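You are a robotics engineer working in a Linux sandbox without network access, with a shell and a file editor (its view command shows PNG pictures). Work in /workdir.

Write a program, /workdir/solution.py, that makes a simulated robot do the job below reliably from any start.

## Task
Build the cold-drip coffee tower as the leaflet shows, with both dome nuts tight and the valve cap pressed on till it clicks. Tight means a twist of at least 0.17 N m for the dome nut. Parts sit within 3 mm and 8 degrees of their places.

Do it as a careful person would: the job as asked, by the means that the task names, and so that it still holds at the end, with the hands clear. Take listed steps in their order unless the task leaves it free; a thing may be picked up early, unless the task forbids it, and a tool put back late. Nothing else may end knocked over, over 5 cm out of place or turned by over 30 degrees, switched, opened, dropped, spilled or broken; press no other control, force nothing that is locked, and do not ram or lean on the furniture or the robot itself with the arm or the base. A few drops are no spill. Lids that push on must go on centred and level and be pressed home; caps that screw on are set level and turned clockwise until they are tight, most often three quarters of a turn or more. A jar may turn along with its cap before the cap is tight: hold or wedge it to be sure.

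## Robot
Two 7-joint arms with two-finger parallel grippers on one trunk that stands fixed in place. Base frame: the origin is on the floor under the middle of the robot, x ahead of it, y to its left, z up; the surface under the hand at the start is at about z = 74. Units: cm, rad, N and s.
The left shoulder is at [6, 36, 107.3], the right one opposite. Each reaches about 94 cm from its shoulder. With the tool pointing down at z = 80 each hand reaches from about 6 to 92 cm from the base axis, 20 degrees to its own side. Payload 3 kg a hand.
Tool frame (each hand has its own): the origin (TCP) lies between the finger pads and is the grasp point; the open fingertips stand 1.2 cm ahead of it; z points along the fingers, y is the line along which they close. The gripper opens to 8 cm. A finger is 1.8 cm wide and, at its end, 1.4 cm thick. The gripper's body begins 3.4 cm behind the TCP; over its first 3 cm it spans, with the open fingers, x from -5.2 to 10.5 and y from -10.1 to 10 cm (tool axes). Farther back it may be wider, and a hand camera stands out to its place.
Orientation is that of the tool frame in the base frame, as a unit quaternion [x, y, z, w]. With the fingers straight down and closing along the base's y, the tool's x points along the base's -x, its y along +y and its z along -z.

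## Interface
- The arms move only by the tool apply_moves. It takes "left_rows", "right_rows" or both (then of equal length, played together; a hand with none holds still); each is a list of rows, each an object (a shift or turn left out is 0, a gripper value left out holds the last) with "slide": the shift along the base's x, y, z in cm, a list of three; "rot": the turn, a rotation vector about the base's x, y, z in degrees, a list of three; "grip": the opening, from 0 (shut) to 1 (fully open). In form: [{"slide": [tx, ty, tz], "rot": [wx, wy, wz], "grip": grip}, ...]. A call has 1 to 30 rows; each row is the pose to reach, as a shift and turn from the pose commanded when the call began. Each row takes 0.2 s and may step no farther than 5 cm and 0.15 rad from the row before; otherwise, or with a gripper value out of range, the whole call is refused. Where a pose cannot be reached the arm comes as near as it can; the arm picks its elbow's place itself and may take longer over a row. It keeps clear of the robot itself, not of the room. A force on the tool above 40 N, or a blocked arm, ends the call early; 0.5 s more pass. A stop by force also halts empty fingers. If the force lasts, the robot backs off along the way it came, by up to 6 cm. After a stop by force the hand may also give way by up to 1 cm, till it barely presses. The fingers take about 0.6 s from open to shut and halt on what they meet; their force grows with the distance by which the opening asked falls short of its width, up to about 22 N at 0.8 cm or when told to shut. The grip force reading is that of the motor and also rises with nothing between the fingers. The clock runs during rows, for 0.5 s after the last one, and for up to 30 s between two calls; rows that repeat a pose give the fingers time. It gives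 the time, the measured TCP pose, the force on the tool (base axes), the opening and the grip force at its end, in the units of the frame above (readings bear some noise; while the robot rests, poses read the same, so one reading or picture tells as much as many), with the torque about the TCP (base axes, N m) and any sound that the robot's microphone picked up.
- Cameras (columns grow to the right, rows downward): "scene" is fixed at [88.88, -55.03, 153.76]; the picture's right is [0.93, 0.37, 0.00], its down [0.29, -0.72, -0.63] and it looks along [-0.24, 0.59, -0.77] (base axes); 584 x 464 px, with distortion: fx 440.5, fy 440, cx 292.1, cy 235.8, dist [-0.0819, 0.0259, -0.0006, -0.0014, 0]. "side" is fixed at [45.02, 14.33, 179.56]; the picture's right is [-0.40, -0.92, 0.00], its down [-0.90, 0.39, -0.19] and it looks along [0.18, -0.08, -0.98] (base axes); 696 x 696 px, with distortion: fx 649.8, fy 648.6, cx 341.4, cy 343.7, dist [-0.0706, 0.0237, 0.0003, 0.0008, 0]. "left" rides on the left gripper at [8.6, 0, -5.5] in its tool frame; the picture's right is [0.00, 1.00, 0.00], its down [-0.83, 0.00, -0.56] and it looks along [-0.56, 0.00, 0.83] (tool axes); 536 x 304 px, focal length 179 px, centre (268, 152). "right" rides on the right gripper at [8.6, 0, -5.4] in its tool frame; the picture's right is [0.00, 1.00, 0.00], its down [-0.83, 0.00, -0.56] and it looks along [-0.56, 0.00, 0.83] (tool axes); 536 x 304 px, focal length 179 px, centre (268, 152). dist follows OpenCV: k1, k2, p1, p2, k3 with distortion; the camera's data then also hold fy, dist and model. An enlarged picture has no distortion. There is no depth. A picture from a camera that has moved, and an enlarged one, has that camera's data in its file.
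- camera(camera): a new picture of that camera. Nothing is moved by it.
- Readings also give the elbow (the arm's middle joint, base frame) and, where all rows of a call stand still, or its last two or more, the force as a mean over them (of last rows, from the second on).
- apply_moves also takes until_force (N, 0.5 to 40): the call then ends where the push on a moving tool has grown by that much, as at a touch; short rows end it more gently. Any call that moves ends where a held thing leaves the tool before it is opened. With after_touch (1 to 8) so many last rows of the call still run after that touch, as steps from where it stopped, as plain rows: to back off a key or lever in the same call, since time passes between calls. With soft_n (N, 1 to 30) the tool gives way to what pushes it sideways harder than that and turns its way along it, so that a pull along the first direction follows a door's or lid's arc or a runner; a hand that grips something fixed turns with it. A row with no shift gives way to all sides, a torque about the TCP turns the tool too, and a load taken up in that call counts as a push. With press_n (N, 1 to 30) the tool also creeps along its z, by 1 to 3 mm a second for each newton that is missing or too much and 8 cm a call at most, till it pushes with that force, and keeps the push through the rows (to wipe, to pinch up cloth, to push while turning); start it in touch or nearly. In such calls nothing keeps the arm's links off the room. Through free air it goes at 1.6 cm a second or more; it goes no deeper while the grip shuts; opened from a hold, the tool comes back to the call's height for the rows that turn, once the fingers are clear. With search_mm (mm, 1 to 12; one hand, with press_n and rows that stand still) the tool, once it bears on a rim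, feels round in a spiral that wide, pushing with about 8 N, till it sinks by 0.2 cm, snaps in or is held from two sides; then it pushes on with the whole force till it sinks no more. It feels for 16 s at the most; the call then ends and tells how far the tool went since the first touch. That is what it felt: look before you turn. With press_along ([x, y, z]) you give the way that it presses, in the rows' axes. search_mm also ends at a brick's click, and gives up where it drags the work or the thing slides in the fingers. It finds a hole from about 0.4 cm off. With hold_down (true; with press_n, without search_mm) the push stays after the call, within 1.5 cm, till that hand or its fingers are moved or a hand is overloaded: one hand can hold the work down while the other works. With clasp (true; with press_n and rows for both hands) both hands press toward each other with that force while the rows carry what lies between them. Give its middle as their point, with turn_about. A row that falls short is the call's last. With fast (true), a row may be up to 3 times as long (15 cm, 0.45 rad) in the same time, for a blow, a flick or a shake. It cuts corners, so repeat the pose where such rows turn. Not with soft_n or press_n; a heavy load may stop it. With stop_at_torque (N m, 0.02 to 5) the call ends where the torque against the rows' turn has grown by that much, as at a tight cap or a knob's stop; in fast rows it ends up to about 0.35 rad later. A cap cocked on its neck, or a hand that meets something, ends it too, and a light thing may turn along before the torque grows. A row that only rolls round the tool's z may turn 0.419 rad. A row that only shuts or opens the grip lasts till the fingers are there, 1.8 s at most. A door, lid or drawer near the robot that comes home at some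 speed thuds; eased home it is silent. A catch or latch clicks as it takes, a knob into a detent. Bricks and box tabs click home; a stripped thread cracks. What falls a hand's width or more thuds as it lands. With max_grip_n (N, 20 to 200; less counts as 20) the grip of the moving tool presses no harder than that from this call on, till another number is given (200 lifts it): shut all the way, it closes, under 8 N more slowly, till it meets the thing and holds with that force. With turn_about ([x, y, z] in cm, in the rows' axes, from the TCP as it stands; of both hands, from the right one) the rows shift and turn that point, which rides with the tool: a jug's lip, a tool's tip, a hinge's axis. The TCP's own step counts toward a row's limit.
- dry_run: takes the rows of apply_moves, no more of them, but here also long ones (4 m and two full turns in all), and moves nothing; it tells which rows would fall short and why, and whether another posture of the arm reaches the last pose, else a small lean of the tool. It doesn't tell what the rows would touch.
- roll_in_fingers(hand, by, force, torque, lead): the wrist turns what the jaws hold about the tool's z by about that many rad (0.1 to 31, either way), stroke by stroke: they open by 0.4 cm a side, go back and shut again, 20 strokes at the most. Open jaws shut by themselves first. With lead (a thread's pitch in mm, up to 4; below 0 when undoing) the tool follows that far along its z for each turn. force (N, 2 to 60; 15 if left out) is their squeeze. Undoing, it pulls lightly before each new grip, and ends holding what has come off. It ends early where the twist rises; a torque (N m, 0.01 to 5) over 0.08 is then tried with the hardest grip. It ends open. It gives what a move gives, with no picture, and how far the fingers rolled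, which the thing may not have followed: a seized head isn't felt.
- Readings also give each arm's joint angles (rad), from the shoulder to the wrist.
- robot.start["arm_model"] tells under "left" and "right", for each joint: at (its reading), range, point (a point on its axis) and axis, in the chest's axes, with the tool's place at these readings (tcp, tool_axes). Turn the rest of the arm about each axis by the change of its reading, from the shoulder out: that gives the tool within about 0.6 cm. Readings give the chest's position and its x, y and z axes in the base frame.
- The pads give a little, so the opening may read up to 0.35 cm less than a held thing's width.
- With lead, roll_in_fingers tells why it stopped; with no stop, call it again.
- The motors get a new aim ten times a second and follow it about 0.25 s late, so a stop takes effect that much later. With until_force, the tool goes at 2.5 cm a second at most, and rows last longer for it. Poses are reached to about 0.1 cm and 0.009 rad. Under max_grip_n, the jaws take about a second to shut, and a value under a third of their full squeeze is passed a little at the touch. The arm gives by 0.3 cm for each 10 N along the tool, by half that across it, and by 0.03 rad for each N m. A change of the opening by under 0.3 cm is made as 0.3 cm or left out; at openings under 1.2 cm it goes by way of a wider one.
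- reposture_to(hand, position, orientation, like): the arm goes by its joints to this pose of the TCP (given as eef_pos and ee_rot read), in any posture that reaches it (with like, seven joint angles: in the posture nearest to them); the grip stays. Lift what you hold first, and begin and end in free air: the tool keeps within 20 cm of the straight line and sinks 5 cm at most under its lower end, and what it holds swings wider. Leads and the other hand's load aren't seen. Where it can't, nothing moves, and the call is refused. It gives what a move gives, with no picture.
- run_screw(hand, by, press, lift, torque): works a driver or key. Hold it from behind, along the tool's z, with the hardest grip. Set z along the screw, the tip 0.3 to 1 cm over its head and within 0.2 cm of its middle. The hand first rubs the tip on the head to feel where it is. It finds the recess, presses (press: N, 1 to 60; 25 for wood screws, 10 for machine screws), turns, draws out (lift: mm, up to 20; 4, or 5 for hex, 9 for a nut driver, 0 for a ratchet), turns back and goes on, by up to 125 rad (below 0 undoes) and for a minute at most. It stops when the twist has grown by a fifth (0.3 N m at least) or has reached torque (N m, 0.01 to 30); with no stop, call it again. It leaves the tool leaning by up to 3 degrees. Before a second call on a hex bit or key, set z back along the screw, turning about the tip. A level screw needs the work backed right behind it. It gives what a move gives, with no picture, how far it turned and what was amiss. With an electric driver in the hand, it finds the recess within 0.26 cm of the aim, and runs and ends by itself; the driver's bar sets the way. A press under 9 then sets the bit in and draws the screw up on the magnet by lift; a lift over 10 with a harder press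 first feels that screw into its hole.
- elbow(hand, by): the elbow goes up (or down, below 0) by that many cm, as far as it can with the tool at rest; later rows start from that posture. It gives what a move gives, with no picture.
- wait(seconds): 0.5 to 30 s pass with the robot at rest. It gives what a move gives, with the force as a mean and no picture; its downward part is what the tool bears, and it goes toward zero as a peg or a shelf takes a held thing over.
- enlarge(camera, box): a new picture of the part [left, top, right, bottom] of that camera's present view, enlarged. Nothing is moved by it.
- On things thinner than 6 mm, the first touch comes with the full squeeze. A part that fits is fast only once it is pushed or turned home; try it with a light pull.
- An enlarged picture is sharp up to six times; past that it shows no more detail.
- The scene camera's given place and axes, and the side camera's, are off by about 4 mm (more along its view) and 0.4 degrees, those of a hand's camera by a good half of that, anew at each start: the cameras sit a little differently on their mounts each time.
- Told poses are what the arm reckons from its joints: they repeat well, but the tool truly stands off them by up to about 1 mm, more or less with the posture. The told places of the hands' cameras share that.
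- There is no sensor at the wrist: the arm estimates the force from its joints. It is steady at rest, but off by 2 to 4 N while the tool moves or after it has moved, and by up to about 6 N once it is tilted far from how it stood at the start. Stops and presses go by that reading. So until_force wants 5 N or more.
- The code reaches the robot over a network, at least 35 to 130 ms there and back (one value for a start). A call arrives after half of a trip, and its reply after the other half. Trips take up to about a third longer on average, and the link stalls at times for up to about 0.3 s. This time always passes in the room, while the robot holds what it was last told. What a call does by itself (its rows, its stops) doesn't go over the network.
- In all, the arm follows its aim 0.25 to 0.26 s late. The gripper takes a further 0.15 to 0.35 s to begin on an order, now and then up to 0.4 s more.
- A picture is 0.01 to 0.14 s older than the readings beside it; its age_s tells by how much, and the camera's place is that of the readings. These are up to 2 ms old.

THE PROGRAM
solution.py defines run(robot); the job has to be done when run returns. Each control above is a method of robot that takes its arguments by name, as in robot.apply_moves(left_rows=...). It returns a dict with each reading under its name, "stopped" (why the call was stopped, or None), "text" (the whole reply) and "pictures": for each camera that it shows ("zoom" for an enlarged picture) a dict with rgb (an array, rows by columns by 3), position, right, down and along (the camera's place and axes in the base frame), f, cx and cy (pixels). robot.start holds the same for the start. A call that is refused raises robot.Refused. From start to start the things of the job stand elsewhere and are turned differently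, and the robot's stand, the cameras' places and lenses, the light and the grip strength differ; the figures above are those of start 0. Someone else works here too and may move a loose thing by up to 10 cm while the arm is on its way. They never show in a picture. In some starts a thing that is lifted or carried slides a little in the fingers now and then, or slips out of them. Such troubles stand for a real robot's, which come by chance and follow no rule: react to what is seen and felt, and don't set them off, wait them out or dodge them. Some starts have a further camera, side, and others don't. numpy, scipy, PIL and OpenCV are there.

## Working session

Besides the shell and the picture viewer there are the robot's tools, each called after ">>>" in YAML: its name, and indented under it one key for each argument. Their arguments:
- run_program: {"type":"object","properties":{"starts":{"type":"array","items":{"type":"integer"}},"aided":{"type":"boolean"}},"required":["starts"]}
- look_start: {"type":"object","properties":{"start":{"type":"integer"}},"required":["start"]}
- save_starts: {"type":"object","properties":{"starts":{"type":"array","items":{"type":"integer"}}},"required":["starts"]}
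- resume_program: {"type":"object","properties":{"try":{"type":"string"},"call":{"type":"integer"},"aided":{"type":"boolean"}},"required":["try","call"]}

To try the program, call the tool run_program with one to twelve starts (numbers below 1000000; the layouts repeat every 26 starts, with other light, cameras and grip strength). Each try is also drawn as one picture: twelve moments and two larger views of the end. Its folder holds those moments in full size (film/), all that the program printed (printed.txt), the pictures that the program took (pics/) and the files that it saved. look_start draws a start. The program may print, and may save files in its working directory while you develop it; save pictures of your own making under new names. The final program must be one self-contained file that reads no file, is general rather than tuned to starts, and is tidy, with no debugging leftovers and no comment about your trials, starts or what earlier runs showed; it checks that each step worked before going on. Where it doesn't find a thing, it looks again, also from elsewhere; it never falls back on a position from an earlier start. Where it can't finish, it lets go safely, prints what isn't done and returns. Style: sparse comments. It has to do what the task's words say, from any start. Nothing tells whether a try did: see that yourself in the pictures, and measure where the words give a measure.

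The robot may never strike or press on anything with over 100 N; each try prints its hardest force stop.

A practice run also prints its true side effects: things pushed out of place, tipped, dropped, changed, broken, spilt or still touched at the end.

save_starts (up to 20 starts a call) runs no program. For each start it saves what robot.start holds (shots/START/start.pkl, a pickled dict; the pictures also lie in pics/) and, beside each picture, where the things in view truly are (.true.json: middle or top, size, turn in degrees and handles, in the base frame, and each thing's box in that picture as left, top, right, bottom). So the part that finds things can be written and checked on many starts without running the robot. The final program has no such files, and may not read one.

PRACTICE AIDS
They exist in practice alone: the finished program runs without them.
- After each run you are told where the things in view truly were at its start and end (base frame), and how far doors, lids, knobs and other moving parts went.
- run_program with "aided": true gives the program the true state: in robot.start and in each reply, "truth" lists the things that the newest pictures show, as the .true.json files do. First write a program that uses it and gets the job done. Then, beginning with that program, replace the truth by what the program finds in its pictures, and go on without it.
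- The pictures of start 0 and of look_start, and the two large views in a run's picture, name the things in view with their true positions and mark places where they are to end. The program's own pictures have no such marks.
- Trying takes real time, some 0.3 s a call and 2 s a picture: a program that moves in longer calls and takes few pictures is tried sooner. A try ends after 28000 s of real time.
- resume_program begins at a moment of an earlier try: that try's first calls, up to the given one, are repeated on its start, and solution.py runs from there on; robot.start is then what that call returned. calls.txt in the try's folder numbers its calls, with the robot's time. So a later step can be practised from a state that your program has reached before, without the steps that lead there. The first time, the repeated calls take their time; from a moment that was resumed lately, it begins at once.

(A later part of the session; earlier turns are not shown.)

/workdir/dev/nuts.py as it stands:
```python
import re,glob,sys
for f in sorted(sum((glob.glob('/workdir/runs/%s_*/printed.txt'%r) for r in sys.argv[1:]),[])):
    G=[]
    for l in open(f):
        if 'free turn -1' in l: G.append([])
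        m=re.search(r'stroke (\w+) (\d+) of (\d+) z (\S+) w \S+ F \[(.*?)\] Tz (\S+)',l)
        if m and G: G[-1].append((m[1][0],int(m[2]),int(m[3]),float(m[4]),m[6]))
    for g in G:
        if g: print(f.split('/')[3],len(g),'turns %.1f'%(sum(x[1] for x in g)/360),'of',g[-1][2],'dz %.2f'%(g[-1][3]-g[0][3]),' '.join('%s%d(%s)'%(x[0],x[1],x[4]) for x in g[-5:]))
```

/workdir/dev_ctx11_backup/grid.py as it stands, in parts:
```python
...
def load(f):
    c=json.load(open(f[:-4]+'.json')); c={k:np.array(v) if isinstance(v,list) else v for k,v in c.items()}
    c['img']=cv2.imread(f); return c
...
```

>>> run_program:
  starts: [132,134,135,140,143,145,147,148,149]
  aided: true

```text
start 132: the program ran to its end; ended at 1589 s after 1017 calls; force stops 0; side effects: none; picture: runs/037_start132/film.png
truly, at the start (base frame, cm): tower base middle [68.0, -3.4, 76.1], turned 8.0 degrees; lower post middle [74.7, -19.5, 81.8], turned -97.0 degrees; upper post middle [73.5, -28.6, 81.1], turned -97.0 degrees; tower shelf middle [48.9, -28.2, 76.0], turned -76.0 degrees; lower post middle [74.1, -24.1, 81.8], turned -97.0 degrees; upper post middle [72.9, -33.2, 81.1], turned -97.0 degrees; tower shelf middle [59.5, -27.3, 76.0], turned -82.0 degrees; coffee flask middle [59.0, 21.9, 77.9], turned -152.0 degrees; flask funnel middle [56.7, 9.0, 74.8], turned -153.0 degrees; brew glass middle [71.0, 36.0, 78.2], turned -16.0 degrees; water tank middle [44.1, 16.3, 78.8], turned 52.0 degrees; filter disc middle [42.5, -13.3, 76.2], turned -153.0 degrees; drip sieve middle [49.9, 26.3, 74.7], turned 80.0 degrees; valve needle middle [72.3, -37.8, 79.8], turned -97.0 degrees; tank lid middle [46.2, 0.4, 74.8], turned -66.0 degrees; dome nut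 middle [53.4, -13.0, 74.9], turned 112.0 degrees
truly, at the end (base frame, cm): tower base middle [68.0, -3.4, 76.1], turned 8.0 degrees; lower post middle [74.7, -2.5, 83.6], turned -173.0 degrees; upper post middle [61.2, -4.3, 95.1], turned -83.0 degrees; tower shelf middle [68.0, -3.4, 99.6], turned 7.0 degrees; lower post middle [61.2, -4.3, 83.6], turned 7.0 degrees; upper post middle [74.7, -2.5, 95.1], turned 7.0 degrees; tower shelf middle [68.0, -3.4, 88.4], turned 7.0 degrees; coffee flask middle [68.0, -3.4, 80.2], turned -175.0 degrees; flask funnel middle [68.0, -3.4, 84.1], turned -161.0 degrees; brew glass middle [68.0, -3.4, 90.6], turned -54.0 degrees; water tank middle [68.1, -3.4, 102.4], turned 14.0 degrees; filter disc middle [68.0, -3.4, 91.7], turned -131.0 degrees; drip sieve middle [68.0, -3.4, 94.9], turned 57.0 degrees; valve needle middle [68.1, -3.4, 104.2], turned -67.0 degrees; tank lid middle [68.1, -3.4, 107.3], turned -91.0 degrees; dome nut middle [74.7, -2.5, 101.1], turned 103.0 degrees
                                                                                                                                                                                                                                                                                                                                                                                                                                                                                                                                                                                                                                                                                                                                                                                                                                                                                                                                                                                                                                                                                                                                                                                                                                                                                                                                                                                                          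                                                                                                                                                                                                                                                                                                                                                                                                                                                                                                                                                                                                                                                                                                                                                                                                                                                                                                                                                                                                                                                                                                                                                     
[1017 1588s] END tower 17 real 2306

start 134: the program ran to its end; ended at 1339 s after 890 calls; force stops 0; side effects: none; picture: runs/037_start134/film.png
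truly, at the start (base frame, cm): tower base middle [63.6, -1.6, 76.1], turned -90.0 degrees; lower post middle [72.6, -15.9, 81.8], turned -83.0 degrees; upper post middle [73.8, -25.1, 81.1], turned -83.0 degrees; tower shelf middle [52.6, -23.5, 76.0], turned -95.0 degrees; lower post middle [73.2, -20.5, 81.8], turned -83.0 degrees; upper post middle [74.4, -29.6, 81.1], turned -83.0 degrees; tower shelf middle [61.6, -24.3, 76.0], turned -95.0 degrees; coffee flask middle [42.1, 14.0, 77.9], turned -54.0 degrees; flask funnel middle [60.8, 29.9, 74.8], turned 71.0 degrees; brew glass middle [79.9, 28.1, 78.2], turned -130.0 degrees; water tank middle [74.5, 2.0, 78.8], turned -141.0 degrees; filter disc middle [50.2, -3.4, 76.2], turned -53.0 degrees; drip sieve middle [52.3, 25.5, 74.7], turned 169.0 degrees; valve needle middle [75.0, -34.3, 79.8], turned -83.0 degrees; tank lid middle [51.9, 7.5, 74.8], turned 29.0 degrees; dome nut middle [44.6, -20.7, 74.9], turned -128.0 degrees
truly, at the end (base frame, cm): tower base middle [63.6, -1.6, 76.1], turned -90.0 degrees; lower post middle [63.6, -8.4, 83.6], turned -91.0 degrees; upper post middle [63.6, -8.4, 95.1], turned -90.0 degrees; tower shelf middle [63.6, -1.6, 88.4], turned -90.0 degrees; lower post middle [63.6, 5.2, 83.6], turned 0.0 degrees; upper post middle [63.6, 5.2, 95.1], turned 0.0 degrees; tower shelf middle [63.6, -1.6, 99.6], turned -90.0 degrees; coffee flask middle [63.6, -1.6, 80.2], turned -83.0 degrees; flask funnel middle [63.6, -1.6, 84.1], turned 40.0 degrees; brew glass middle [63.6, -1.6, 90.6], turned -161.0 degrees; water tank middle [63.6, -1.7, 102.4], turned -157.0 degrees; filter disc middle [63.5, -1.6, 91.7], turned -49.0 degrees; drip sieve middle [63.6, -1.6, 94.9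], turned 147.0 degrees; valve needle middle [63.6, -1.7, 104.2], turned -45.0 degrees; tank lid middle [63.7, -1.7, 107.3], turned 0.0 degrees; dome nut middle [63.6, 5.2, 101.1], turned -144.0 degrees
                                                                                                                                                                                                                                                                                                                                                                                                                                                                                                                                                                                                                                                                                                                                                                                                                                                                                                                                                                                                                                                                                                                                                                                                                                                                                                                                                                                                                                                                                                                                                                                                                                                                                                                                                                                                                                                                                                                                                                                                                                                                                                                                                                                                                                                                                     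                                                                                                                                                                                                                                                                           
[890 1339s] END tower 17 real 1893

start 135: the program ran to its end; ended at 1419 s after 1021 calls; force stops 0; side effects: none; picture: runs/037_start135/film.png
truly, at the start (base frame, cm): tower base middle [64.6, -0.7, 76.1], turned -92.0 degrees; lower post middle [74.4, -19.7, 81.8], turned -88.0 degrees; upper post middle [74.7, -28.9, 81.1], turned -88.0 degrees; tower shelf middle [48.2, -36.7, 75.6], turned -98.0 degrees; lower post middle [74.5, -24.3, 81.8], turned -88.0 degrees; upper post middle [74.8, -33.5, 81.1], turned -88.0 degrees; tower shelf middle [56.4, -29.6, 76.0], turned -95.0 degrees; coffee flask middle [47.9, 0.5, 77.9], turned 47.0 degrees; flask funnel middle [61.5, 35.1, 74.8], turned -74.0 degrees; brew glass middle [56.9, 24.9, 78.2], turned -19.0 degrees; water tank middle [77.8, -2.0, 78.8], turned -124.0 degrees; filter disc middle [49.5, -10.6, 76.2], turned -177.0 degrees; drip sieve middle [50.3, 11.7, 74.7], turned -8.0 degrees; valve needle middle [75.0, -38.2, 79.8], turned -88.0 degrees; tank lid middle [48.4, 20.2, 74.8], turned -77.0 degrees; dome nut middle [55.5, -6.8, 74.9], turned 57.0 degrees
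truly, at the end (base frame, cm): tower base middle [64.6, -0.7, 76.1], turned -92.0 degrees; lower post middle [64.3, -7.5, 83.6], turned -93.0 degrees; upper post middle [64.3, -7.5, 95.1], turned -93.0 degrees; tower shelf middle [64.7, -0.7, 99.6], turned -93.0 degrees; lower post middle [64.9, 6.1, 83.6], turned -3.0 degrees; upper post middle [64.9, 6.1, 95.1], turned -3.0 degrees; tower shelf middle [64.7, -0.7, 88.4], turned -92.0 degrees; coffee flask middle [64.6, -0.7, 80.2], turned 59.0 degrees; flask funnel middle [64.6, -0.7, 84.1], turned -107.0 degrees; brew glass middle [64.7, -0.7, 90.6], turned -36.0 degrees; water tank middle [81.7, 3.5, 76.9], turned 156.0 degrees; filter disc middle [64.6, -0.7, 91.7], turned -177.0 degrees; drip sieve middle [64.7, -0.7, 94.9], turned -10.0 degrees; valve needle middle [75.0, -38.2, 79.8], turned -88.0 degrees; tank lid middle [48.4, 20.2, 74.8], turned -77.0 degrees; dome nut middle [64.9, 6.1, 101.1], turned 46.0 degrees
                                                                                                                                                                                                                                                                                                                                                                                                                                                                                                                                                                                                                                                                                                                                                                                                                                                                                                                                                                                                                                                                                                                                                                                                                                                                                                                                                                                                                                                            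                                                                                                                                                                                                                                                                                                                                                                                                                                                                                                                                                                                                                                                                                                                                                                                                                                                                                                                                                                                                                                                                                                   
[1021 1400s] END tower 13 real 2153

start 140: the program ran to its end; ended at 1320 s after 903 calls; force stops 0; side effects: none; picture: runs/037_start140/film.png
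truly, at the start (base frame, cm): tower base middle [63.4, -3.1, 76.1], turned 22.0 degrees; lower post middle [75.4, -18.8, 81.8], turned -90.0 degrees; upper post middle [75.4, -28.0, 81.1], turned -90.0 degrees; tower shelf middle [53.7, -47.3, 74.6], turned -8.0 degrees; lower post middle [75.4, -23.4, 81.8], turned -90.0 degrees; upper post middle [75.4, -32.6, 81.1], turned -90.0 degrees; tower shelf middle [65.4, -30.7, 76.0], turned -90.0 degrees; coffee flask middle [67.0, 26.6, 77.9], turned -17.0 degrees; flask funnel middle [54.8, 25.3, 74.8], turned 146.0 degrees; brew glass middle [81.2, 27.6, 76.6], turned -1.0 degrees; water tank middle [81.5, 7.2, 79.6], turned -87.0 degrees; filter disc middle [54.9, -20.8, 76.2], turned -173.0 degrees; drip sieve middle [47.6, -13.1, 74.7], turned -17.0 degrees; valve needle middle [75.4, -37.3, 79.8], turned -90.0 degrees; tank lid middle [56.0, 15.3, 74.8], turned 128.0 degrees; dome nut middle [48.1, 3.7, 74.9], turned -78.0 degrees
truly, at the end (base frame, cm): tower base middle [63.4, -3.1, 76.1], turned 22.0 degrees; lower post middle [69.7, -0.6, 83.6], turned -158.0 degrees; upper post middle [57.1, -5.6, 95.1], turned -69.0 degrees; tower shelf middle [63.4, -3.1, 99.6], turned 21.0 degrees; lower post middle [57.1, -5.6, 83.6], turned 21.0 degrees; upper post middle [69.7, -0.6, 95.1], turned 21.0 degrees; tower shelf middle [63.5, -3.1, 88.4], turned -158.0 degrees; coffee flask middle [63.4, -3.2, 80.2], turned -40.0 degrees; flask funnel middle [63.4, -3.2, 84.1], turned 122.0 degrees; brew glass middle [63.5, -3.1, 90.6], turned -15.0 degrees; water tank middle [63.3, -3.1, 102.4], turned -20.0 degrees; filter disc middle [63.6, -3.0, 91.7], turned -168.0 degrees; drip sieve middle [63.5, -3.0,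 94.9], turned -10.0 degrees; valve needle middle [63.2, -3.1, 104.2], turned -53.0 degrees; tank lid middle [63.3, -3.1, 107.3], turned 104.0 degrees; dome nut middle [57.1, -5.6, 101.1], turned -90.0 degrees
                                                                                                                                                                                                                                                                                                                                                                                                                                                                                                                                                                                                                                                                                                                                                                                                                                                                                                                                                                                                                                                                                                                                                                                                                                                                                                                                                                                                                                                                                                                                                                                                                                                                                                                                                                                                                                                                                                                                                                                                                                                                                                                                                                                                                                                                              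                                                                                                                                                                                                                                                                                  
[903 1320s] END tower 17 real 1981

start 143: the program ran to its end; ended at 1501 s after 995 calls; force stops 0; side effects: none; picture: runs/037_start143/film.png
truly, at the start (base frame, cm): tower base middle [60.5, -15.1, 76.1], turned -90.0 degrees; lower post middle [78.6, -26.7, 81.8], turned -95.0 degrees; upper post middle [77.8, -35.9, 81.1], turned -95.0 degrees; tower shelf middle [56.1, -42.0, 75.8], turned -94.0 degrees; lower post middle [78.2, -31.3, 81.8], turned -95.0 degrees; upper post middle [77.3, -40.4, 81.1], turned -95.0 degrees; tower shelf middle [65.5, -36.6, 76.0], turned -93.0 degrees; coffee flask middle [48.0, 7.6, 77.9], turned -73.0 degrees; flask funnel middle [51.8, 16.5, 74.8], turned 58.0 degrees; brew glass middle [59.4, 2.9, 78.2], turned -148.0 degrees; water tank middle [80.9, -2.8, 78.8], turned -179.0 degrees; filter disc middle [46.2, -34.1, 76.2], turned 133.0 degrees; drip sieve middle [80.2, -15.1, 74.7], turned 13.0 degrees; valve needle middle [76.9, -45.1, 79.8], turned -95.0 degrees; tank lid middle [65.9, 19.9, 74.8], turned 15.0 degrees; dome nut middle [47.7, -47.8, 74.9], turned -67.0 degrees
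truly, at the end (base frame, cm): tower base middle [54.9, -12.2, 76.1], turned -101.0 degrees; lower post middle [53.6, -18.9, 83.6], turned -102.0 degrees; upper post middle [53.6, -18.8, 95.1], turned -101.0 degrees; tower shelf middle [54.9, -12.2, 88.4], turned -101.0 degrees; lower post middle [56.2, -5.5, 83.6], turned -11.0 degrees; upper post middle [56.2, -5.6, 95.1], turned -11.0 degrees; tower shelf middle [54.9, -12.2, 99.6], turned -102.0 degrees; coffee flask middle [54.9, -12.1, 80.2], turned -84.0 degrees; flask funnel middle [54.9, -12.1, 84.1], turned 32.0 degrees; brew glass middle [55.0, -12.3, 90.6], turned 170.0 degrees; water tank middle [54.9, -12.3, 102.4], turned 125.0 degrees; filter disc middle [55.0, -12.3, 91.7], turned 169.0 degrees; drip sieve middle [54.9, -12.3, 94.9], turned 31.0 degrees; valve needle middle [54.9, -12.3, 104.2], turned -71.0 degrees; tank lid middle [54.9, -12.3, 107.3], turned -26.0 degrees; dome nut middle [56.2, -5.6, 101.1], turned -25.0 degrees
                                                                                                                                                                                                                                                                                                                                                                                                                                                                                                                                                                                                                                                                                                                                                                                                                                                                                                                                                                                                                                                                                                                                                                                                                                                                                                                                                                                                                                    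                                                                                                                                                                                                                                                                                                                                                                                                                                                                                                                                                                                                                                                                                                                                                                                                                                                                                                                                                                                                                                                                                                                            
[995 1500s] END tower 17 real 2028

start 145: the program ran to its end; ended at 1475 s after 986 calls; force stops 0; side effects: none; picture: runs/037_start145/film.png
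truly, at the start (base frame, cm): tower base middle [47.1, -3.7, 76.1], turned -77.0 degrees; lower post middle [74.3, -25.9, 81.8], turned -88.0 degrees; upper post middle [74.6, -35.1, 81.1], turned -88.0 degrees; tower shelf middle [48.1, -49.5, 74.6], turned 27.0 degrees; lower post middle [74.5, -30.5, 81.8], turned -88.0 degrees; upper post middle [74.7, -39.7, 81.1], turned -88.0 degrees; tower shelf middle [57.6, -32.4, 75.9], turned -5.0 degrees; coffee flask middle [60.1, 12.4, 77.9], turned 19.0 degrees; flask funnel middle [59.5, 21.2, 74.8], turned -141.0 degrees; brew glass middle [73.4, 26.2, 78.2], turned 103.0 degrees; water tank middle [65.6, -6.4, 78.8], turned -130.0 degrees; filter disc middle [60.9, -18.3, 76.2], turned -158.0 degrees; drip sieve middle [77.5, -12.8, 74.7], turned 128.0 degrees; valve needle middle [74.9, -44.4, 79.8], turned -88.0 degrees; tank lid middle [49.5, 23.0, 74.8], turned 148.0 degrees; dome nut middle [50.3, -18.4, 74.9], turned -68.0 degrees
truly, at the end (base frame, cm): tower base middle [47.1, -3.7, 76.1], turned -77.0 degrees; lower post middle [48.7, -10.3, 83.6], turned -78.0 degrees; upper post middle [48.6, -10.3, 95.1], turned -77.0 degrees; tower shelf middle [47.1, -3.7, 88.4], turned 103.0 degrees; lower post middle [45.5, 2.9, 83.6], turned 13.0 degrees; upper post middle [45.5, 2.9, 95.1], turned 13.0 degrees; tower shelf middle [47.1, -3.7, 99.6], turned -77.0 degrees; coffee flask middle [47.1, -3.8, 80.2], turned 17.0 degrees; flask funnel middle [47.1, -3.8, 84.1], turned -173.0 degrees; brew glass middle [47.0, -3.7, 90.6], turned 57.0 degrees; water tank middle [47.1, -3.7, 102.4], turned -116.0 degrees; filter disc middle [47.0, -3.8, 91.7], turned -145.0 degrees; drip sieve middle [47.0, -3.7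, 94.9], turned 142.0 degrees; valve needle middle [47.1, -3.7, 104.2], turned -16.0 degrees; tank lid middle [47.1, -3.7, 107.3], turned 121.0 degrees; dome nut middle [45.5, 2.9, 101.1], turned -79.0 degrees
                                                                                                                                                                                                                                                                                                                                                                                                                                                                                                                                                                                                                                                                                                                                                                                                                                                                                                                                                                                                                                                                                                                                                                                                                                                                                                                                                                                                                                                                                                                                                                                                                                                                                                                                                                                                                                                                                                                                                                                                                                                                                                                                                                                                                                                                              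                                                                                                                                                                                                                                                                                  
[986 1475s] END tower 17 real 1978

start 147: the program ran to its end; ended at 1602 s after 1056 calls; force stops 0; side effects: none; picture: runs/037_start147/film.png
truly, at the start (base frame, cm): tower base middle [76.2, 6.5, 76.1], turned -95.0 degrees; lower post middle [80.3, -11.2, 81.8], turned -83.0 degrees; upper post middle [81.5, -20.3, 81.1], turned -83.0 degrees; tower shelf middle [59.2, -34.0, 74.6], turned -100.0 degrees; lower post middle [80.9, -15.7, 81.8], turned -83.0 degrees; upper post middle [82.1, -24.9, 81.1], turned -83.0 degrees; tower shelf middle [65.7, -15.2, 75.7], turned -175.0 degrees; coffee flask middle [70.8, 23.4, 77.9], turned -110.0 degrees; flask funnel middle [68.2, 37.8, 74.8], turned 98.0 degrees; brew glass middle [58.8, 25.0, 78.2], turned -152.0 degrees; water tank middle [94.5, 29.1, 76.9], turned 90.0 degrees; filter disc middle [64.0, 6.8, 76.2], turned -23.0 degrees; drip sieve middle [56.9, 37.2, 74.7], turned -136.0 degrees; valve needle middle [82.7, -29.5, 79.8], turned -83.0 degrees; tank lid middle [55.6, 11.4, 74.8], turned 10.0 degrees; dome nut middle [51.5, -11.0, 74.9], turned -112.0 degrees
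truly, at the end (base frame, cm): tower base middle [76.2, 6.5, 76.1], turned -95.0 degrees; lower post middle [76.8, 13.2, 83.6], turned -95.0 degrees; upper post middle [75.6, -0.3, 95.1], turned -95.0 degrees; tower shelf middle [76.2, 6.5, 99.6], turned -95.0 degrees; lower post middle [75.6, -0.3, 83.6], turned -5.0 degrees; upper post middle [76.8, 13.2, 95.1], turned 175.0 degrees; tower shelf middle [76.3, 6.5, 88.4], turned -95.0 degrees; coffee flask middle [76.3, 6.4, 80.2], turned -114.0 degrees; flask funnel middle [76.3, 6.4, 84.1], turned 78.0 degrees; brew glass middle [76.3, 6.5, 90.6], turned -157.0 degrees; water tank middle [76.2, 6.4, 102.4], turned 52.0 degrees; filter disc middle [76.3, 6.5, 91.7], turned -7.0 degrees; drip sieve middle [76.3, 6.6, 94.9], turned -163.0 degrees; valve needle middle [76.2, 6.4, 104.2], turned -50.0 degrees; tank lid middle [76.2, 6.4, 107.3], turned 35.0 degrees; dome nut middle [76.8, 13.2, 101.1], turned -138.0 degrees
                                                                                                                                                                                                                                                                                                                                                                                                                                                                                                                                                                                                                                                                                                                                                                                                                                                                                                                                                                                                                                                                                                                                                                                                                                                                                                                                                                                                                                                                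                                                                                                                                                                                                                                                                                                                                                                                                                                                                                                                                                                                                                                                                                                                                                                                                                                                                                                                                                                                                                                                                                               
[1056 1602s] END tower 17 real 2251

start 148: the program ran to its end; ended at 1520 s after 1026 calls; force stops 0; side effects: none; picture: runs/037_start148/film.png
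truly, at the start (base frame, cm): tower base middle [68.7, -8.7, 76.1], turned -89.0 degrees; lower post middle [80.7, -23.1, 81.8], turned -87.0 degrees; upper post middle [81.2, -32.3, 81.1], turned -87.0 degrees; tower shelf middle [53.1, -18.7, 74.6], turned -11.0 degrees; lower post middle [81.0, -27.7, 81.8], turned -87.0 degrees; upper post middle [81.5, -36.9, 81.1], turned -87.0 degrees; tower shelf middle [65.5, -34.9, 76.0], turned -87.0 degrees; coffee flask middle [53.5, 15.4, 77.9], turned -12.0 degrees; flask funnel middle [58.6, 27.8, 74.8], turned 172.0 degrees; brew glass middle [80.7, 8.2, 76.9], turned -5.0 degrees; water tank middle [89.9, 24.5, 78.8], turned -36.0 degrees; filter disc middle [48.0, -1.5, 76.2], turned 48.0 degrees; drip sieve middle [82.7, -10.7, 74.7], turned -46.0 degrees; valve needle middle [81.7, -41.6, 79.8], turned -87.0 degrees; tank lid middle [57.3, -4.8, 74.8], turned -104.0 degrees; dome nut middle [52.8, 5.9, 74.9], turned 34.0 degrees
truly, at the end (base frame, cm): tower base middle [68.7, -8.7, 76.1], turned -89.0 degrees; lower post middle [68.8, -15.5, 83.6], turned -90.0 degrees; upper post middle [68.8, -15.5, 95.1], turned -90.0 degrees; tower shelf middle [68.8, -8.8, 99.6], turned -90.0 degrees; lower post middle [68.7, -2.0, 83.6], turned 1.0 degrees; upper post middle [68.7, -2.0, 95.1], turned 1.0 degrees; tower shelf middle [68.8, -8.7, 88.4], turned -89.0 degrees; coffee flask middle [68.8, -8.7, 80.2], turned -42.0 degrees; flask funnel middle [68.8, -8.7, 84.1], turned 139.0 degrees; brew glass middle [68.8, -8.7, 90.6], turned 11.0 degrees; water tank middle [68.7, -8.7, 102.4], turned -50.0 degrees; filter disc middle [68.9, -8.7, 91.7], turned 35.0 degrees; drip sieve middle [68.8, -8.6, 94.9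], turned -16.0 degrees; valve needle middle [68.7, -8.7, 104.2], turned -59.0 degrees; tank lid middle [68.7, -8.7, 107.3], turned -88.0 degrees; dome nut middle [68.8, -15.5, 101.1], turned -16.0 degrees
                                                                                                                                                                                                                                                                                                                                                                                                                                                                                                                                                                                                                                                                                                                                                                                                                                                                                                                                                                                                                                                                                                                                                                                                                                                                                                                                                                                                                                                                                                                                                                                                                                                                                                                                                                                                                                                                                                                                                                                                                                                                                                                                                                                                                                                                                  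                                                                                                                                                                                                                                                                             
[1026 1520s] END tower 17 real 2075

start 149: the program ran to its end; ended at 1576 s after 1148 calls; force stops 0; side effects: none; picture: runs/037_start149/film.png
truly, at the start (base frame, cm): tower base middle [73.9, -3.4, 76.1], turned -92.0 degrees; lower post middle [85.6, -17.4, 81.8], turned -96.0 degrees; upper post middle [84.7, -26.5, 81.1], turned -96.0 degrees; tower shelf middle [64.0, -28.2, 76.0], turned -59.0 degrees; lower post middle [85.1, -22.0, 81.8], turned -96.0 degrees; upper post middle [84.2, -31.1, 81.1], turned -96.0 degrees; tower shelf middle [71.8, -23.6, 76.0], turned -59.0 degrees; coffee flask middle [54.9, 26.3, 77.9], turned -172.0 degrees; flask funnel middle [61.9, -4.7, 74.8], turned 98.0 degrees; brew glass middle [62.5, 22.4, 76.5], turned -108.0 degrees; water tank middle [54.4, 13.8, 78.8], turned 100.0 degrees; filter disc middle [52.2, -16.2, 76.2], turned 150.0 degrees; drip sieve middle [53.1, 3.6, 74.7], turned -133.0 degrees; valve needle middle [83.7, -35.8, 79.8], turned -96.0 degrees; tank lid middle [84.9, 0.4, 74.8], turned 180.0 degrees; dome nut middle [52.1, -22.9, 74.9], turned -177.0 degrees
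truly, at the end (base frame, cm): tower base middle [73.9, -3.4, 76.1], turned -92.0 degrees; lower post middle [73.7, -10.2, 83.6], turned -92.0 degrees; upper post middle [73.7, -10.2, 95.1], turned -93.0 degrees; tower shelf middle [74.0, -3.4, 88.4], turned -92.0 degrees; lower post middle [74.2, 3.4, 83.6], turned 178.0 degrees; upper post middle [74.2, 3.4, 95.1], turned 177.0 degrees; tower shelf middle [74.0, -3.4, 99.6], turned -93.0 degrees; coffee flask middle [74.0, -3.3, 80.2], turned 170.0 degrees; flask funnel middle [74.0, -3.3, 84.1], turned 95.0 degrees; brew glass middle [74.0, -3.4, 90.6], turned 136.0 degrees; water tank middle [74.0, -3.5, 102.4], turned 68.0 degrees; filter disc middle [74.1, -3.4, 91.7], turned 159.0 degrees; drip sieve middle [74.0, -3.4, 94.9], turned -150.0 degrees; valve needle middle [74.1, -3.5, 104.2], turned -62.0 degrees; tank lid middle [74.0, -3.5, 107.3], turned -26.0 degrees; dome nut middle [74.3, 3.4, 101.1], turned -171.0 degrees
                                                                                                                                                                                                                                                                                                                                                                                                                                                                                                                                                                                                                                                                                                                                                                                                                                                                                                                                                                                                                                                                                                                                                                                                                                                                                                                                                                                                                                                     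                                                                                                                                                                                                                                                                                                                                                                                                                                                                                                                                                                                                                                                                                                                                                                                                                                                                                                                                                                                                                                                                                                          
[1148 1576s] END tower 17 real 2220
```

```bash
cd /workdir; for d in runs/037_*; do echo "== $d"; grep -E "ARM|leant|BUG|NOT STANDING|LEANS|felt to go|TROUBLE|Not done" $d/printed.txt | cut -c1-190 | head -24; done; grep -h -o "grip [0-9.]*" runs/037_*/printed.txt | awk 'NR%4==1' | tr '\n' ' '; python3 dev/nuts.py 037 | cut -c1-150
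```

```text
== runs/037_start132
[84 156s] TROUBLE ('the flask is no longer where it was',) build>carry_on>do_step>set_on>pick>grasp
[510 655s] TROUBLE ('stopped in row 1 (left hand): the held thing left the tool; the commanded pose is now the measured one',) carry_on>do_step>set_on>insert>settle>move>play
== runs/037_start134
== runs/037_start135
[755 1148s] TROUBLE ('the tank is no longer where it was',) build>carry_on>do_step>set_on>pick>grasp
[813 1187s] TROUBLE ('no way is found to bring the tank to its place',) _run_code><module>>run>build>carry_on>do_step
[865 1240s] TROUBLE ('no way is found to bring the tank to its place',) _run_code><module>>run>build>carry_on>do_step
[917 1290s] TROUBLE ('no way is found to bring the tank to its place',) _run_code><module>>run>build>carry_on>do_step
[969 1350s] TROUBLE ('no way is found to bring the tank to its place',) _run_code><module>>run>build>carry_on>do_step
[1021 1400s] TROUBLE ('no way is found to bring the tank to its place',) _run_code><module>>run>build>carry_on>do_step
Not done: step 14, the tank.
Not done: step 15, the needle.
Not done: step 16, the lid.
Not done: step 17, the cap.
== runs/037_start140
== runs/037_start143
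[134 221s] TROUBLE ('the base is no longer where it was',) run>build>carry_on>do_step>set_on>insert>track_base
== runs/037_start145
[193 284s] TROUBLE ('the lower post has slid down to its narrow end',) carry_on>do_step>set_on>pick>look_at_held>track_held
[196 285s] TROUBLE ('the lower post has slid down to its narrow end',) run>build>carry_on>let_go>put_down>look_at_held>track_held
== runs/037_start147
[342 485s] TROUBLE ('the sieve is no longer where it was',) build>carry_on>do_step>set_on>pick>grasp
== runs/037_start148
[203 280s] TROUBLE ('the funnel is no longer where it was',) build>carry_on>do_step>set_on>pick>grasp
== runs/037_start149
[437 547s] TROUBLE ('the filter is not in the fingers',) carry_on>do_step>set_on>pick>grasp>close_on
grip 19.8 grip 39.5 grip 33.0 grip 24.7 grip 28.9 grip 36.2 grip 29.3 grip 21.7 grip 27.0 037_start132 24 turns 6.4 of 37 dz -0.68 T1(0.0) T0(0.1) T1(-0.06) T2(0.12) F36(0.29)
037_start132 25 turns 8.7 of 37 dz -0.62 T57(0.03) T117(0.01) T27(-0.01) F161(0.13) F37(0.06)
037_start134 21 turns 6.2 of 37 dz -0.60 T9(-0.15) T15(-0.29) T1(-0.13) T13(-0.11) F36(0.22)
037_start134 27 turns 7.1 of 36 dz -0.60 T22(0.09) T0(-0.16) T26(-0.04) T0(0.01) F36(0.34)
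037_start135 27 turns 6.1 of 36 dz -0.66 T37(0.17) T27(-0.04) T0(-0.15) T9(0.11) F36(0.22)
037_start135 26 turns 6.2 of 37 dz -0.57 T1(-0.02) T0(-0.09) T0(-0.06) T0(-0.12) F36(0.11)
037_start140 27 turns 6.8 of 37 dz -0.66 T21(0.01) T17(-0.1) T17(-0.19) T17(-0.12) F37(0.07)
037_start140 27 turns 6.3 of 36 dz -0.69 T17(0.05) T3(0.09) T10(0.2) T11(0.3) F36(0.26)
037_start143 20 turns 6.2 of 37 dz -0.60 T2(-0.01) T7(-0.21) T9(-0.12) T11(0.05) F37(0.1)
037_start143 20 turns 6.2 of 37 dz -0.60 T0(-0.06) T1(-0.07) T1(0.07) T1(-0.02) F36(0.31)
037_start145 22 turns 6.1 of 37 dz -0.60 T0(-0.29) T0(-0.5) T1(-0.4) T2(-0.43) F36(0.12)
037_start145 23 turns 6.2 of 36 dz -0.49 T11(-0.38) T0(-0.43) T7(-0.25) T8(-0.39) F35(-0.01)
037_start147 24 turns 6.3 of 37 dz -0.65 T12(-0.21) T4(-0.36) T2(-0.29) T5(-0.22) F36(0.01)
037_start147 46 turns 6.4 of 37 dz -0.66 T17(-0.14) T13(-0.2) T2(-0.24) T13(-0.35) F37(-0.15)
037_start148 22 turns 6.5 of 37 dz -0.65 T1(-0.1) T1(-0.11) T2(0.17) T2(-0.13) F36(0.17)
037_start148 24 turns 6.2 of 36 dz -0.64 T5(-0.02) T16(-0.15) T15(-0.31) T16(-0.07) F36(0.01)
037_start149 37 turns 6.1 of 36 dz -0.66 T24(0.05) T28(-0.41) T2(0.11) T1(-0.02) F36(0.27)
037_start149 24 turns 6.2 of 36 dz -0.58 T7(0.1) T10(-0.07) T15(-0.18) T2(-0.07) F36(0.23)
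```

```bash
cd /workdir; cat dev/seg.sh; sh dev/seg.sh 037_start135 735 870 190 | head -70; grep -n "tank" runs/037_start135/printed.txt | cut -c1-200 | head -12
```

```text
# seg.sh RUN FROM TO [width]
awk -v a=$2 -v b=$3 '{ if (match($0,/^\[[0-9]+/)) n=substr($0,2,RLENGTH-1)+0; if (n>=a && n<=b) print }' runs/$1/printed.txt | grep -v -E "\['hardest press" | grep -v -E 'recheck|search rest|^Trouble|^ *$|track_base' | sed -E 's/ [0-9]+s\]/]/; s/ +/ /g; s/\[ /[/g; s/, /,/g' | cut -c1-${4:-170}
[738] stroke False 36 of 37 z 101.92 w 2.42 F [0.9,-0.3,0.6] Tz 0.11 helper F [0.7,0.4,-1.9] Tz -0.03
[745] inspect nut v2 share 0.69 moved [-0.08 -0.06 0.05] turn [0.56 -0.4 0. ] 
[748] lean frame v2 share 0.61 moved [0.1 -0.02 0.1 ] turn [-0. -0.01 -0.18] 
[748] lean no [60,21,19,22,19] ERR [-0.03 -0.09 -0.08] tilt 0.4/0 yaw 0.5
[748] STEP 13 tank real 1847
[748] pick tank [77.82 -2.04 78.82] tilt 0 right cost 7.4 lean 45/45 hold [0. 0. 8.] to [64.68 -0.73 97.52]
[755] refit tank v2 merit 0.06 share 0.05 moved [0.2 -0.47 0.23] 
[755] TROUBLE ('the tank is no longer where it was',) build>carry_on>do_step>set_on>pick>grasp
[811] search tank [(0.85,[81.7,3.5,76.9],89),(0.85,[81.7,3.5,76.9],89)]
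[811] search tank fallen [(0.85,[81.7,3.5,76.9],89),(0.85,[81.7,3.5,76.9],89)]
[813] lean frame v2 share 0.61 moved [0.09 -0.03 0.1 ] turn [0. 0.02 -0.18] 
[813] lean no [60,20,19,23,18] ERR [-0.03 -0.09 -0.08] tilt 0.4/0 yaw 0.5
[813] awkward [('tank',inf)]
[813] STEP 13 tank real 1914
[813] awkward [('tank',inf)]
[813] TROUBLE ('no way is found to bring the tank to its place',) _run_code><module>>run>build>carry_on>do_step
[863] search tank [(0.87,[81.6,3.5,76.9],90),(0.87,[81.6,3.5,76.9],90)]
[863] search tank fallen [(0.87,[81.6,3.5,76.9],90),(0.87,[81.6,3.5,76.9],90)]
[865] lean frame v2 share 0.62 moved [0.1 -0.03 0.09] turn [0. 0.02 -0.21] 
[865] lean no [61,22,19,23,18] ERR [-0.03 -0.09 -0.08] tilt 0.4/0 yaw 0.5
[865] awkward [('tank',inf)]
[865] STEP 13 tank real 1968
[865] awkward [('tank',inf)]
[865] TROUBLE ('no way is found to bring the tank to its place',) _run_code><module>>run>build>carry_on>do_step
8:[51 22s]     search tank  [(0.88, [78.1, -1.9, 78.8], 0), (0.88, [78.1, -1.9, 78.8], 0)]
29:[81 113s]     search tank  [(0.97, [77.8, -2.0, 78.8], 0), (0.96, [77.8, -2.0, 78.8], 0)]
39:[81 113s] awkward [('tank', 7.4)]
272:[748 1136s] STEP 13 tank real 1847
273:[748 1136s]   pick tank [77.82 -2.04 78.82] tilt 0 right cost 7.4 lean 45/45 hold [0. 0. 8.] to [64.68 -0.73 97.52]
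274:[755 1148s]     refit tank v2 merit 0.06 share 0.05 moved [ 0.2  -0.47  0.23] 
275:[755 1148s] TROUBLE ('the tank is no longer where it was',) build>carry_on>do_step>set_on>pick>grasp
276:Trouble: the tank is no longer where it was
283:[811 1187s]     search tank  [(0.85, [81.7, 3.5, 76.9], 89), (0.85, [81.7, 3.5, 76.9], 89)]
284:[811 1187s]     search tank fallen [(0.85, [81.7, 3.5, 76.9], 89), (0.85, [81.7, 3.5, 76.9], 89)]
288:[813 1187s] awkward [('tank', inf)]
289:[813 1187s] STEP 13 tank real 1914
```

View /workdir/runs/037_start135/film.png

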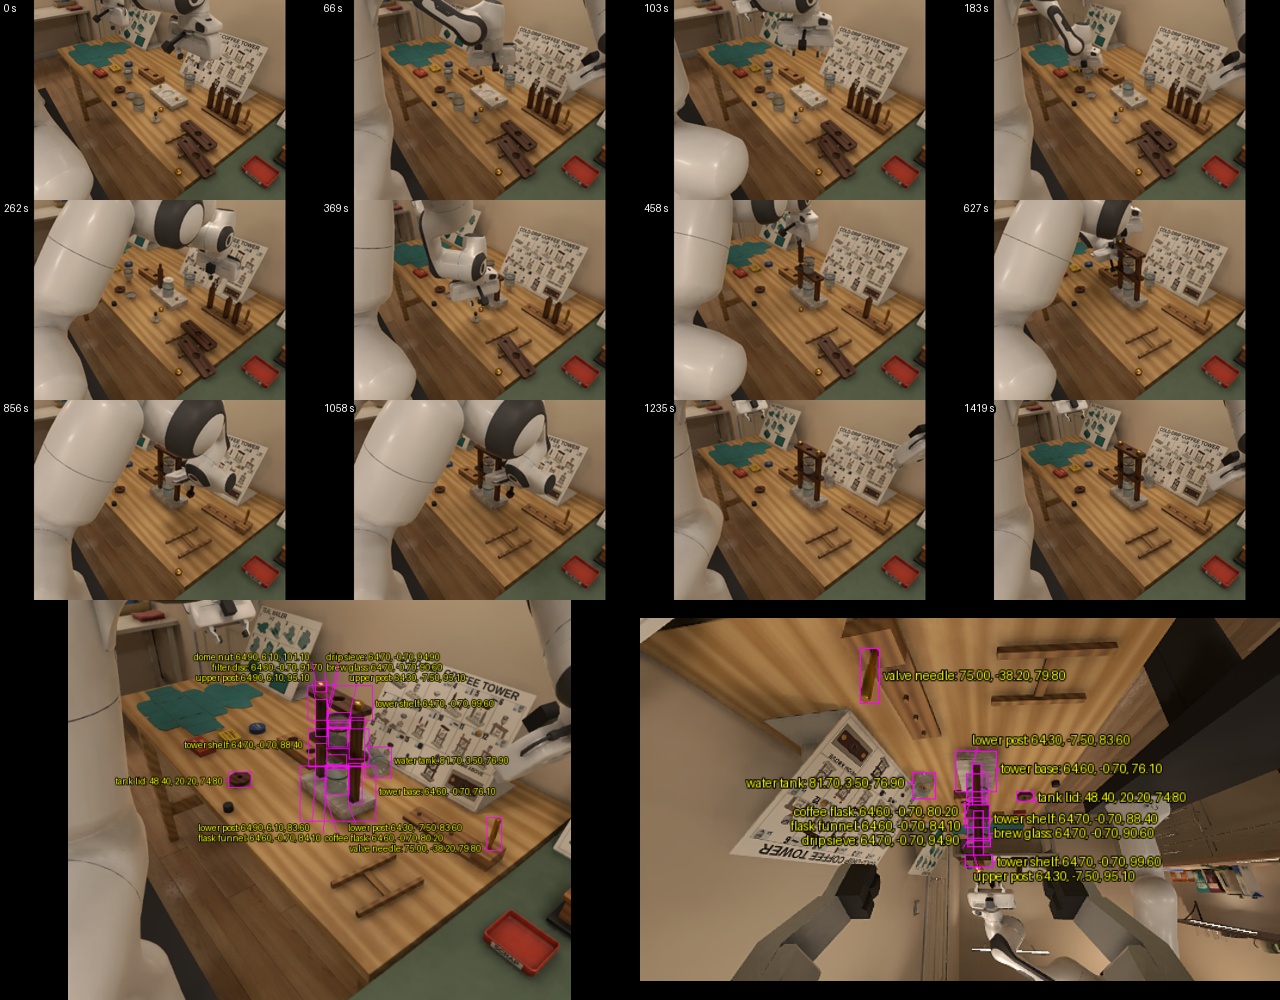

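```bash
cd /workdir; cat > /tmp/a.py <<'EOF'
import pickle,sys
L=pickle.load(open('/workdir/runs/%s/log.pkl'%sys.argv[1],'rb')); last=None; ln=0
for f in sorted(L['fits'],key=lambda f:f['no']):
    t=[t for t in (f['truth'] or []) if sys.argv[2] in t['name']]
    if t:
        s=(t[0]['centre'],t[0]['tilt'])
        if s!=last: print('prev seen',ln,'->',f['no'],s)
        last=s; ln=f['no']
print([ (s['call'],len(s['tower'])-1) for s in L['states']])
S=L['states'][-1]
for k,T in S['fixtures']+S['loose']: print(k,T[:3,3].round(1),T[:3,2].round(2))
EOF
python3 /tmp/a.py 037_start135 "water tank"; cat dev/t19.py; cat dev/p6_plan.py
```

```text
prev seen 0 -> 83 ([77.8, -2.0, 78.8], 0)
prev seen 744 -> 754 ([81.7, 3.5, 76.9], 90)
[(81, 0), (112, 1), (143, 2), (183, 3), (215, 4), (250, 5), (281, 6), (309, 7), (340, 8), (380, 9), (415, 10), (451, 11), (605, 12), (748, 13), (813, 13), (865, 13), (917, 13), (969, 13), (1021, 13)]
rack [ 74.7 -29.   74. ] [0. 0. 1.]
leaflet [93.8 -5.6 86.9] [-0.87 -0.02  0.5 ]
holder [70.  21.9 74. ] [0. 0. 1.]
rest [ 52.  -29.1  74. ] [0. 0. 1.]
needle [ 74.9 -38.2  74.4] [0. 0. 1.]
lid [48.4 20.1 74. ] [0. 0. 1.]
cap [40.1 10.6 74. ] [0. 0. 1.]
tank [83.6  7.9 76.9] [-0.4  -0.91 -0.  ]
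exec(open('/workdir/dev/lib.py').read())
for a in sys.argv[1:]:
    run,step,n=a.split(':'); B=builder_of(run,int(step),int(n)); part,ways,goal=B.plan(int(step),B.tower,B.loose); print(a,part.kind,part.centre,'tilt %d'%angle(part.T[:3,2],Z),part.T[2,:3],price(ways),'base',B.tower[0].centre,'covered',[b.kind for b in B.loose if b is not part and covers(b,part)])
    arms,scene=B.rig.arms,Scene(B.bodies(part),clutter=B.clutter); source=Site(arms,part,scene)
    holds,own,tiers=holds_of(part.kind)
    for h in HANDS: print('  ',h,'src',[int(np.isfinite(source.ratings(h,np.flatnonzero(tiers==t))[0]).sum()) for t in range(4)],'goal',[int(np.isfinite(goal.ratings(h,np.flatnonzero(tiers==t))[0]).sum()) for t in range(3)])
    for h in HANDS: why(B,part,h,2)
    n=0
    for T,settled in B.spots(part,True,()):
        w=transfers(source,Site(arms,part.at(T),scene),(6,9,9,0)); o=transfers(Site(arms,part.at(settled),goal.scene),goal,(6,0))
        print(part.at(T).centre[:2].round(),int(angle(T[:3,2],Z)),'%.1f %.1f'%(price(w),price(o)),end=' | '); n+=1
        if n>12: break
    print()


# ---------------------------------------------------------------- planning

BACK_OFF, LIFT = 6.0, 4.5
# How the fingers may be pitched on a part: the usual ways, more of them, and all the rest.
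PITCHES = ((0, 10, 20), range(30, 121, 15), (15, 25, 35, 40, 50, 55, 67, 82, 112, 127, 135, 142, 150, 165, 180))


def backed(T, by):
    return T @ pose(-by * Z)


def retreat(part):
    """How far the open fingers go back to be clear of a part."""
    return BACK_OFF if part.height > 2 else 3.3


def densely(start, poses, step, turn=0.13, eased=False):
    """Poses in small steps along straight legs."""
    path = []
    for T in poses:
        shift, rotation = difference(start, T)
        count = int((1.5 if eased else 1) * max(np.linalg.norm(shift) / step, np.linalg.norm(rotation) / turn)) + 1
        share = np.arange(1, count + 1) / count
        path += list(between(start, T, share ** 2 * (3 - 2 * share) if eased else share))
        start = T


def good_holds(kind):
    """Tool poses on a part, each with its cost and its tier."""
    grip, long = GRIPS[kind], Body(kind).height > 5
    for tier, pitches in enumerate(PITCHES):
        for (rank, height), offset, pitch in product(enumerate(grip.heights), grip.offsets, pitches):
            backs = (0, 0.45, 0.8) + (1.0,) * ('post' in kind) if pitch >= 30 and long else (0,)
            for back, way in product(backs, (1, -1) if pitch % 180 else (1,)):
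                T = backed(pose((offset, 0, height), spin(Y, way * pitch) @ DOWN), back)
                for turn in (0, 5, 10) if tier == 2 and kind in ROUND else (0,):
                    yield pose(R=spin(Z, turn)) @ T, 0.4 * rank + back + abs(offset) / 3, tier


def makeshift_holds(kind):
    """Holds that only serve to right a part: aslant on a shelf, or wherever the pads get a purchase."""
    grip, body = GRIPS[kind], Body(kind)
    if kind == 'shelf':
        for offset, (skew, height), way, pitch in product(grip.offsets, ((12, 1.3), (22, 0.8)), (1, -1), (0, 20, -20)):
            yield pose((offset, 0, height), spin(X, way * skew) @ spin(Y, pitch) @ DOWN), 2 + abs(offset) / 3, 3
    else:
        rim = min(body.solids, key=lambda solid: abs(2 * solid.a - grip.width))
        line = np.outer(np.arange(rim.z0, rim.z1, 0.05), Z)
        heights = np.arange(rim.z0 - 0.7, rim.z1 + 0.3, 0.3 if body.height < 5 else 0.9)
        for height, pitch, back in product(heights, range(-165, 181, 15), (0, 0.4, 0.8)):
            T = backed(pose(height * Z, spin(Y, pitch) @ DOWN), back)
            gripped = 0.05 * np.sum(np.abs(carry(inverse(T), line)).max(1) < 0.9)
            if abs(pitch) >= 30 and gripped > 0.42:
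                yield backed(T, 0.4 * ('post' in kind)), 0.6 / gripped + back + abs(height - body.height / 2) / 8, 3
        if body.height < 2:
            yield pose((body.height - 1.33) * Z), 1.0, 3


@cache
def holds_of(kind):
    """Tool poses in a part's frame, by way of holding it and by turn round it; and each way's cost and tier."""
    body, palm = Body(kind, np.eye(4)), np.array([ball for ball in hand_balls(GRIPS[kind].width) if ball[2] < -4])
    turns = pose(R=spin(Z, np.arange(0, 360, 15 if kind in ROUND else 180 if kind == 'shelf' else 90)))
    ways = [(turns @ T, cost, tier) for T, cost, tier in [*good_holds(kind), *makeshift_holds(kind)]
            if np.min(body.distance(carry(T, palm[:, :3])) - palm[:, 3]) > 0.3]
    return tuple(map(np.array, zip(*ways)))


class Site:
    """A part where it lies or is to go, with what each hold on it costs there."""

    def __init__(self, arms, part, scene, rise=LIFT, back=BACK_OFF):
        self.arms, self.part, self.scene, self.room = arms, part, scene, (rise, back)
        self.rated = {hand: np.full((2,) + holds_of(part.kind)[0].shape[:2], np.nan) for hand in HANDS}

    def rate(self, hand, ways, scene):
        holds, grip = holds_of(self.part.kind)[0][ways], GRIPS[self.part.kind]
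        cost, q = self.arms[hand].rate((self.part.T @ holds).reshape(-1, 4, 4), scene, grip.width + grip.gap, *self.room)
        return np.reshape([cost, q[:, 6]], (2,) + holds.shape[:2])

    def ratings(self, hand, ways):
        """The costs, and the wrist's roll, for these ways of holding and all turns."""
        idle, new = self.arms[other(hand)], ways[np.isnan(self.rated[hand][0, ways, 0])]
        for some in np.array_split(new, len(new) // 100 + 1) if len(new) else ():
            scene = Scene(self.scene.bodies, idle.all_balls(idle.home_joints, 8.0), self.scene.clutter)
            self.rated[hand][:, some] = self.rate(hand, some, scene)
        return self.rated[hand][:, ways]


def side_holds(arm, post, scene):
    """The best ways to take a post from the side: cost, the tool's pose on the post, and joints."""
    holds = np.array([pose(height * Z, spin(Z, turn) @ spin(Y, pitch) @ DOWN) for height, turn, pitch
                      in product((3.5, 5), range(0, 360, 90), (90, -90, 75, -75, 60, -60))])
    costs, q = arm.rate(post.T @ holds, scene, 3.2, 0.5, BACK_OFF, sight=False)
    costs = (costs - 5) / 3 + np.maximum(np.abs(q - arm.home_joints)[:, :6].max(1) - 1.2, 0)
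    return [(costs[k], holds[k], q[k]) for k in np.argsort(costs)[:6] if np.isfinite(costs[k])]


class NutSite(Site):
    """A nut's seat, where one hand turns in strokes while the other steadies a post: if it can, the nut's own."""

    def __init__(self, posts, *site):
        super().__init__(*site)
        self.posts, self.steady = posts, {}

    def rate(self, hand, ways, scene):
        helper, best = self.arms[other(hand)], np.full_like(self.rated[hand][:, ways], np.inf)
        for post, extra in zip(self.posts, (1, 5)):
            for effort, hold, q in side_holds(helper, post, self.scene) if best[0].min() > extra + 1 else ():
                cost, roll = super().rate(hand, ways, Scene(scene.bodies, helper.all_balls(q, 3.2)))
                linked = np.isfinite(cost) & np.isfinite(np.roll(cost, 1, 1)) & (np.abs(roll - np.roll(roll, 1, 1)) < 1)
                back, forth = (np.cumprod([np.roll(linked, way * n + min(way, 0), 1) for n in range(24)], 0).sum(0)
                               for way in (1, -1))
                cost += extra + effort + 14 / np.maximum(back + forth, 1) - np.minimum(back, forth).clip(0, 2) / 2
                cost[back + forth < 3] = np.inf
                for k in np.flatnonzero(cost.min(1) < best[0].min(1)):
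                    best[:, k], self.steady[hand, ways[k]] = (cost[k], roll[k]), (post, hold)
        return np.array([best[0], np.nan_to_num(best[1], posinf=0)])


class MidAir(Site):
    """A part that one hand holds out for the other to take."""

    def __init__(self, arms, part, scene, giver, hold):
        super().__init__(arms, part, scene, 0.0)
        self.giver, self.hold = giver, hold
        self.balls = arms[giver].all_balls(arms[giver].posture((part.T @ hold)[None])[0], GRIPS[part.kind].width)

    def rate(self, hand, ways, scene):
        cost, roll = super().rate(hand, ways, Scene(scene.bodies, self.balls))
        return np.array([cost / 3 + (np.inf if hand == self.giver else 0), roll])


def meeting(arms, part, scene, giver, hold):
    """Where a hand best holds out a part, with its top toward the other hand."""
    poses = np.array([pose(place, spin(X, 90 * arms[giver].side) @ spin(Z, roll))
                      for place in product((52, 62), (0, 14, -14), (90, 100, 112, 124)) for roll in range(0, 360, 45)])
    costs, q = arms[giver].rate(poses @ hold, scene, GRIPS[part.kind].width, 0.0, BACK_OFF, 2.0, sight=False)
    costs += poses[:, 2, 3] / 30 + np.abs(q - arms[giver].home_joints).max(1) / 2
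    usual = np.flatnonzero(holds_of(part.kind)[2] == 0)
    sites = (MidAir(arms, part.at(poses[k]), scene, giver, hold) for k in np.argsort(costs) if np.isfinite(costs[k]))
    return next((site for site in sites if site.ratings(other(giver), usual)[0].min() < 3.5), None)


@dataclass
class Transfer:
    """A way to carry a part: the tool's pose on the part, and the part's pose at the end."""
    cost: float
    hand: str
    number: int
    hold: np.ndarray
    end: np.ndarray


def transfers(source, goal, enough=(6, 9, 0)):
    """The ways to bring a part from one site to another, best first. Holds are tried tier by tier,
    till the cost is low enough."""
    (holds, own, tiers), found = holds_of(source.part.kind), []
    for tier, good in enumerate(enough):
        for hand in HANDS:
            ways = np.flatnonzero(tiers == tier)
            ways = ways[np.isfinite(source.ratings(hand, ways)[0]).any(1)]
            (pick, roll), (place, last_roll) = source.ratings(hand, ways), goal.ratings(hand, ways)
            roll = np.abs(roll[:, :, None] - last_roll[:, None])
            if goal.part.height > 8 or goal.part.kind in ('lid', 'cap'):
                # With the jaws closing toward the resting hand, the two cameras look from different sides.
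                place += 1.5 * (1 - np.abs((goal.part.T @ holds[ways])[..., 1, 1]))
            cost = own[ways, None, None] + pick[:, :, None] + place[:, None] + roll / 6 + (roll > 2.7)
            for k in np.argsort(cost.min((1, 2)))[:4]:
                i, j = np.unravel_index(cost[k].argmin(), cost[k].shape)
                first, last = holds[ways[k], [i, j]]
                found.append(Transfer(cost[k, i, j], hand, ways[k], first, goal.part.T @ last @ inverse(first)))
        found = sorted((way for way in found if np.isfinite(way.cost)), key=lambda way: way.cost)
        if price(found) < good:
            break
    return found


def pickups(source):
    """The few best ways for each hand just to lift a part, best first."""
    (holds, own, _), found = holds_of(source.part.kind), []
    for hand in HANDS:
        cost = source.ratings(hand, np.arange(len(holds)))[0] + own[:, None]
        found += [Transfer(cost[k].min(), hand, k, holds[k, cost[k].argmin()], source.part.T)
                  for k in np.argsort(cost.min(1))[:3]]
    return sorted((way for way in found if np.isfinite(way.cost)), key=lambda way: way.cost)


def price(ways):
    return ways[0].cost if ways else np.inf


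def vantages(arm, point, distance, scene, count):
    """Tool poses from which the camera looks at a point from different sides."""
    R = np.array([spin(Z, yaw) @ spin(Y, pitch) @ DOWN for pitch in (0, 15, -15, -30) for yaw in range(0, 360, 15)])
    T = pose(point - R @ (CAMERA_AT + distance * CAMERA_AXIS), R)
    cost, q = arm.rate(T, scene, 8.0, 0.0, 0.0, least=2.0)
    rolls = q[cost < 4, 6]
    if not len(rolls):
        return []
    return [T[np.argmin(cost + 3 * np.abs(q[:, 6] - roll))] for roll in np.linspace(*np.quantile(rolls, (0.1, 0.9)), count)]
```

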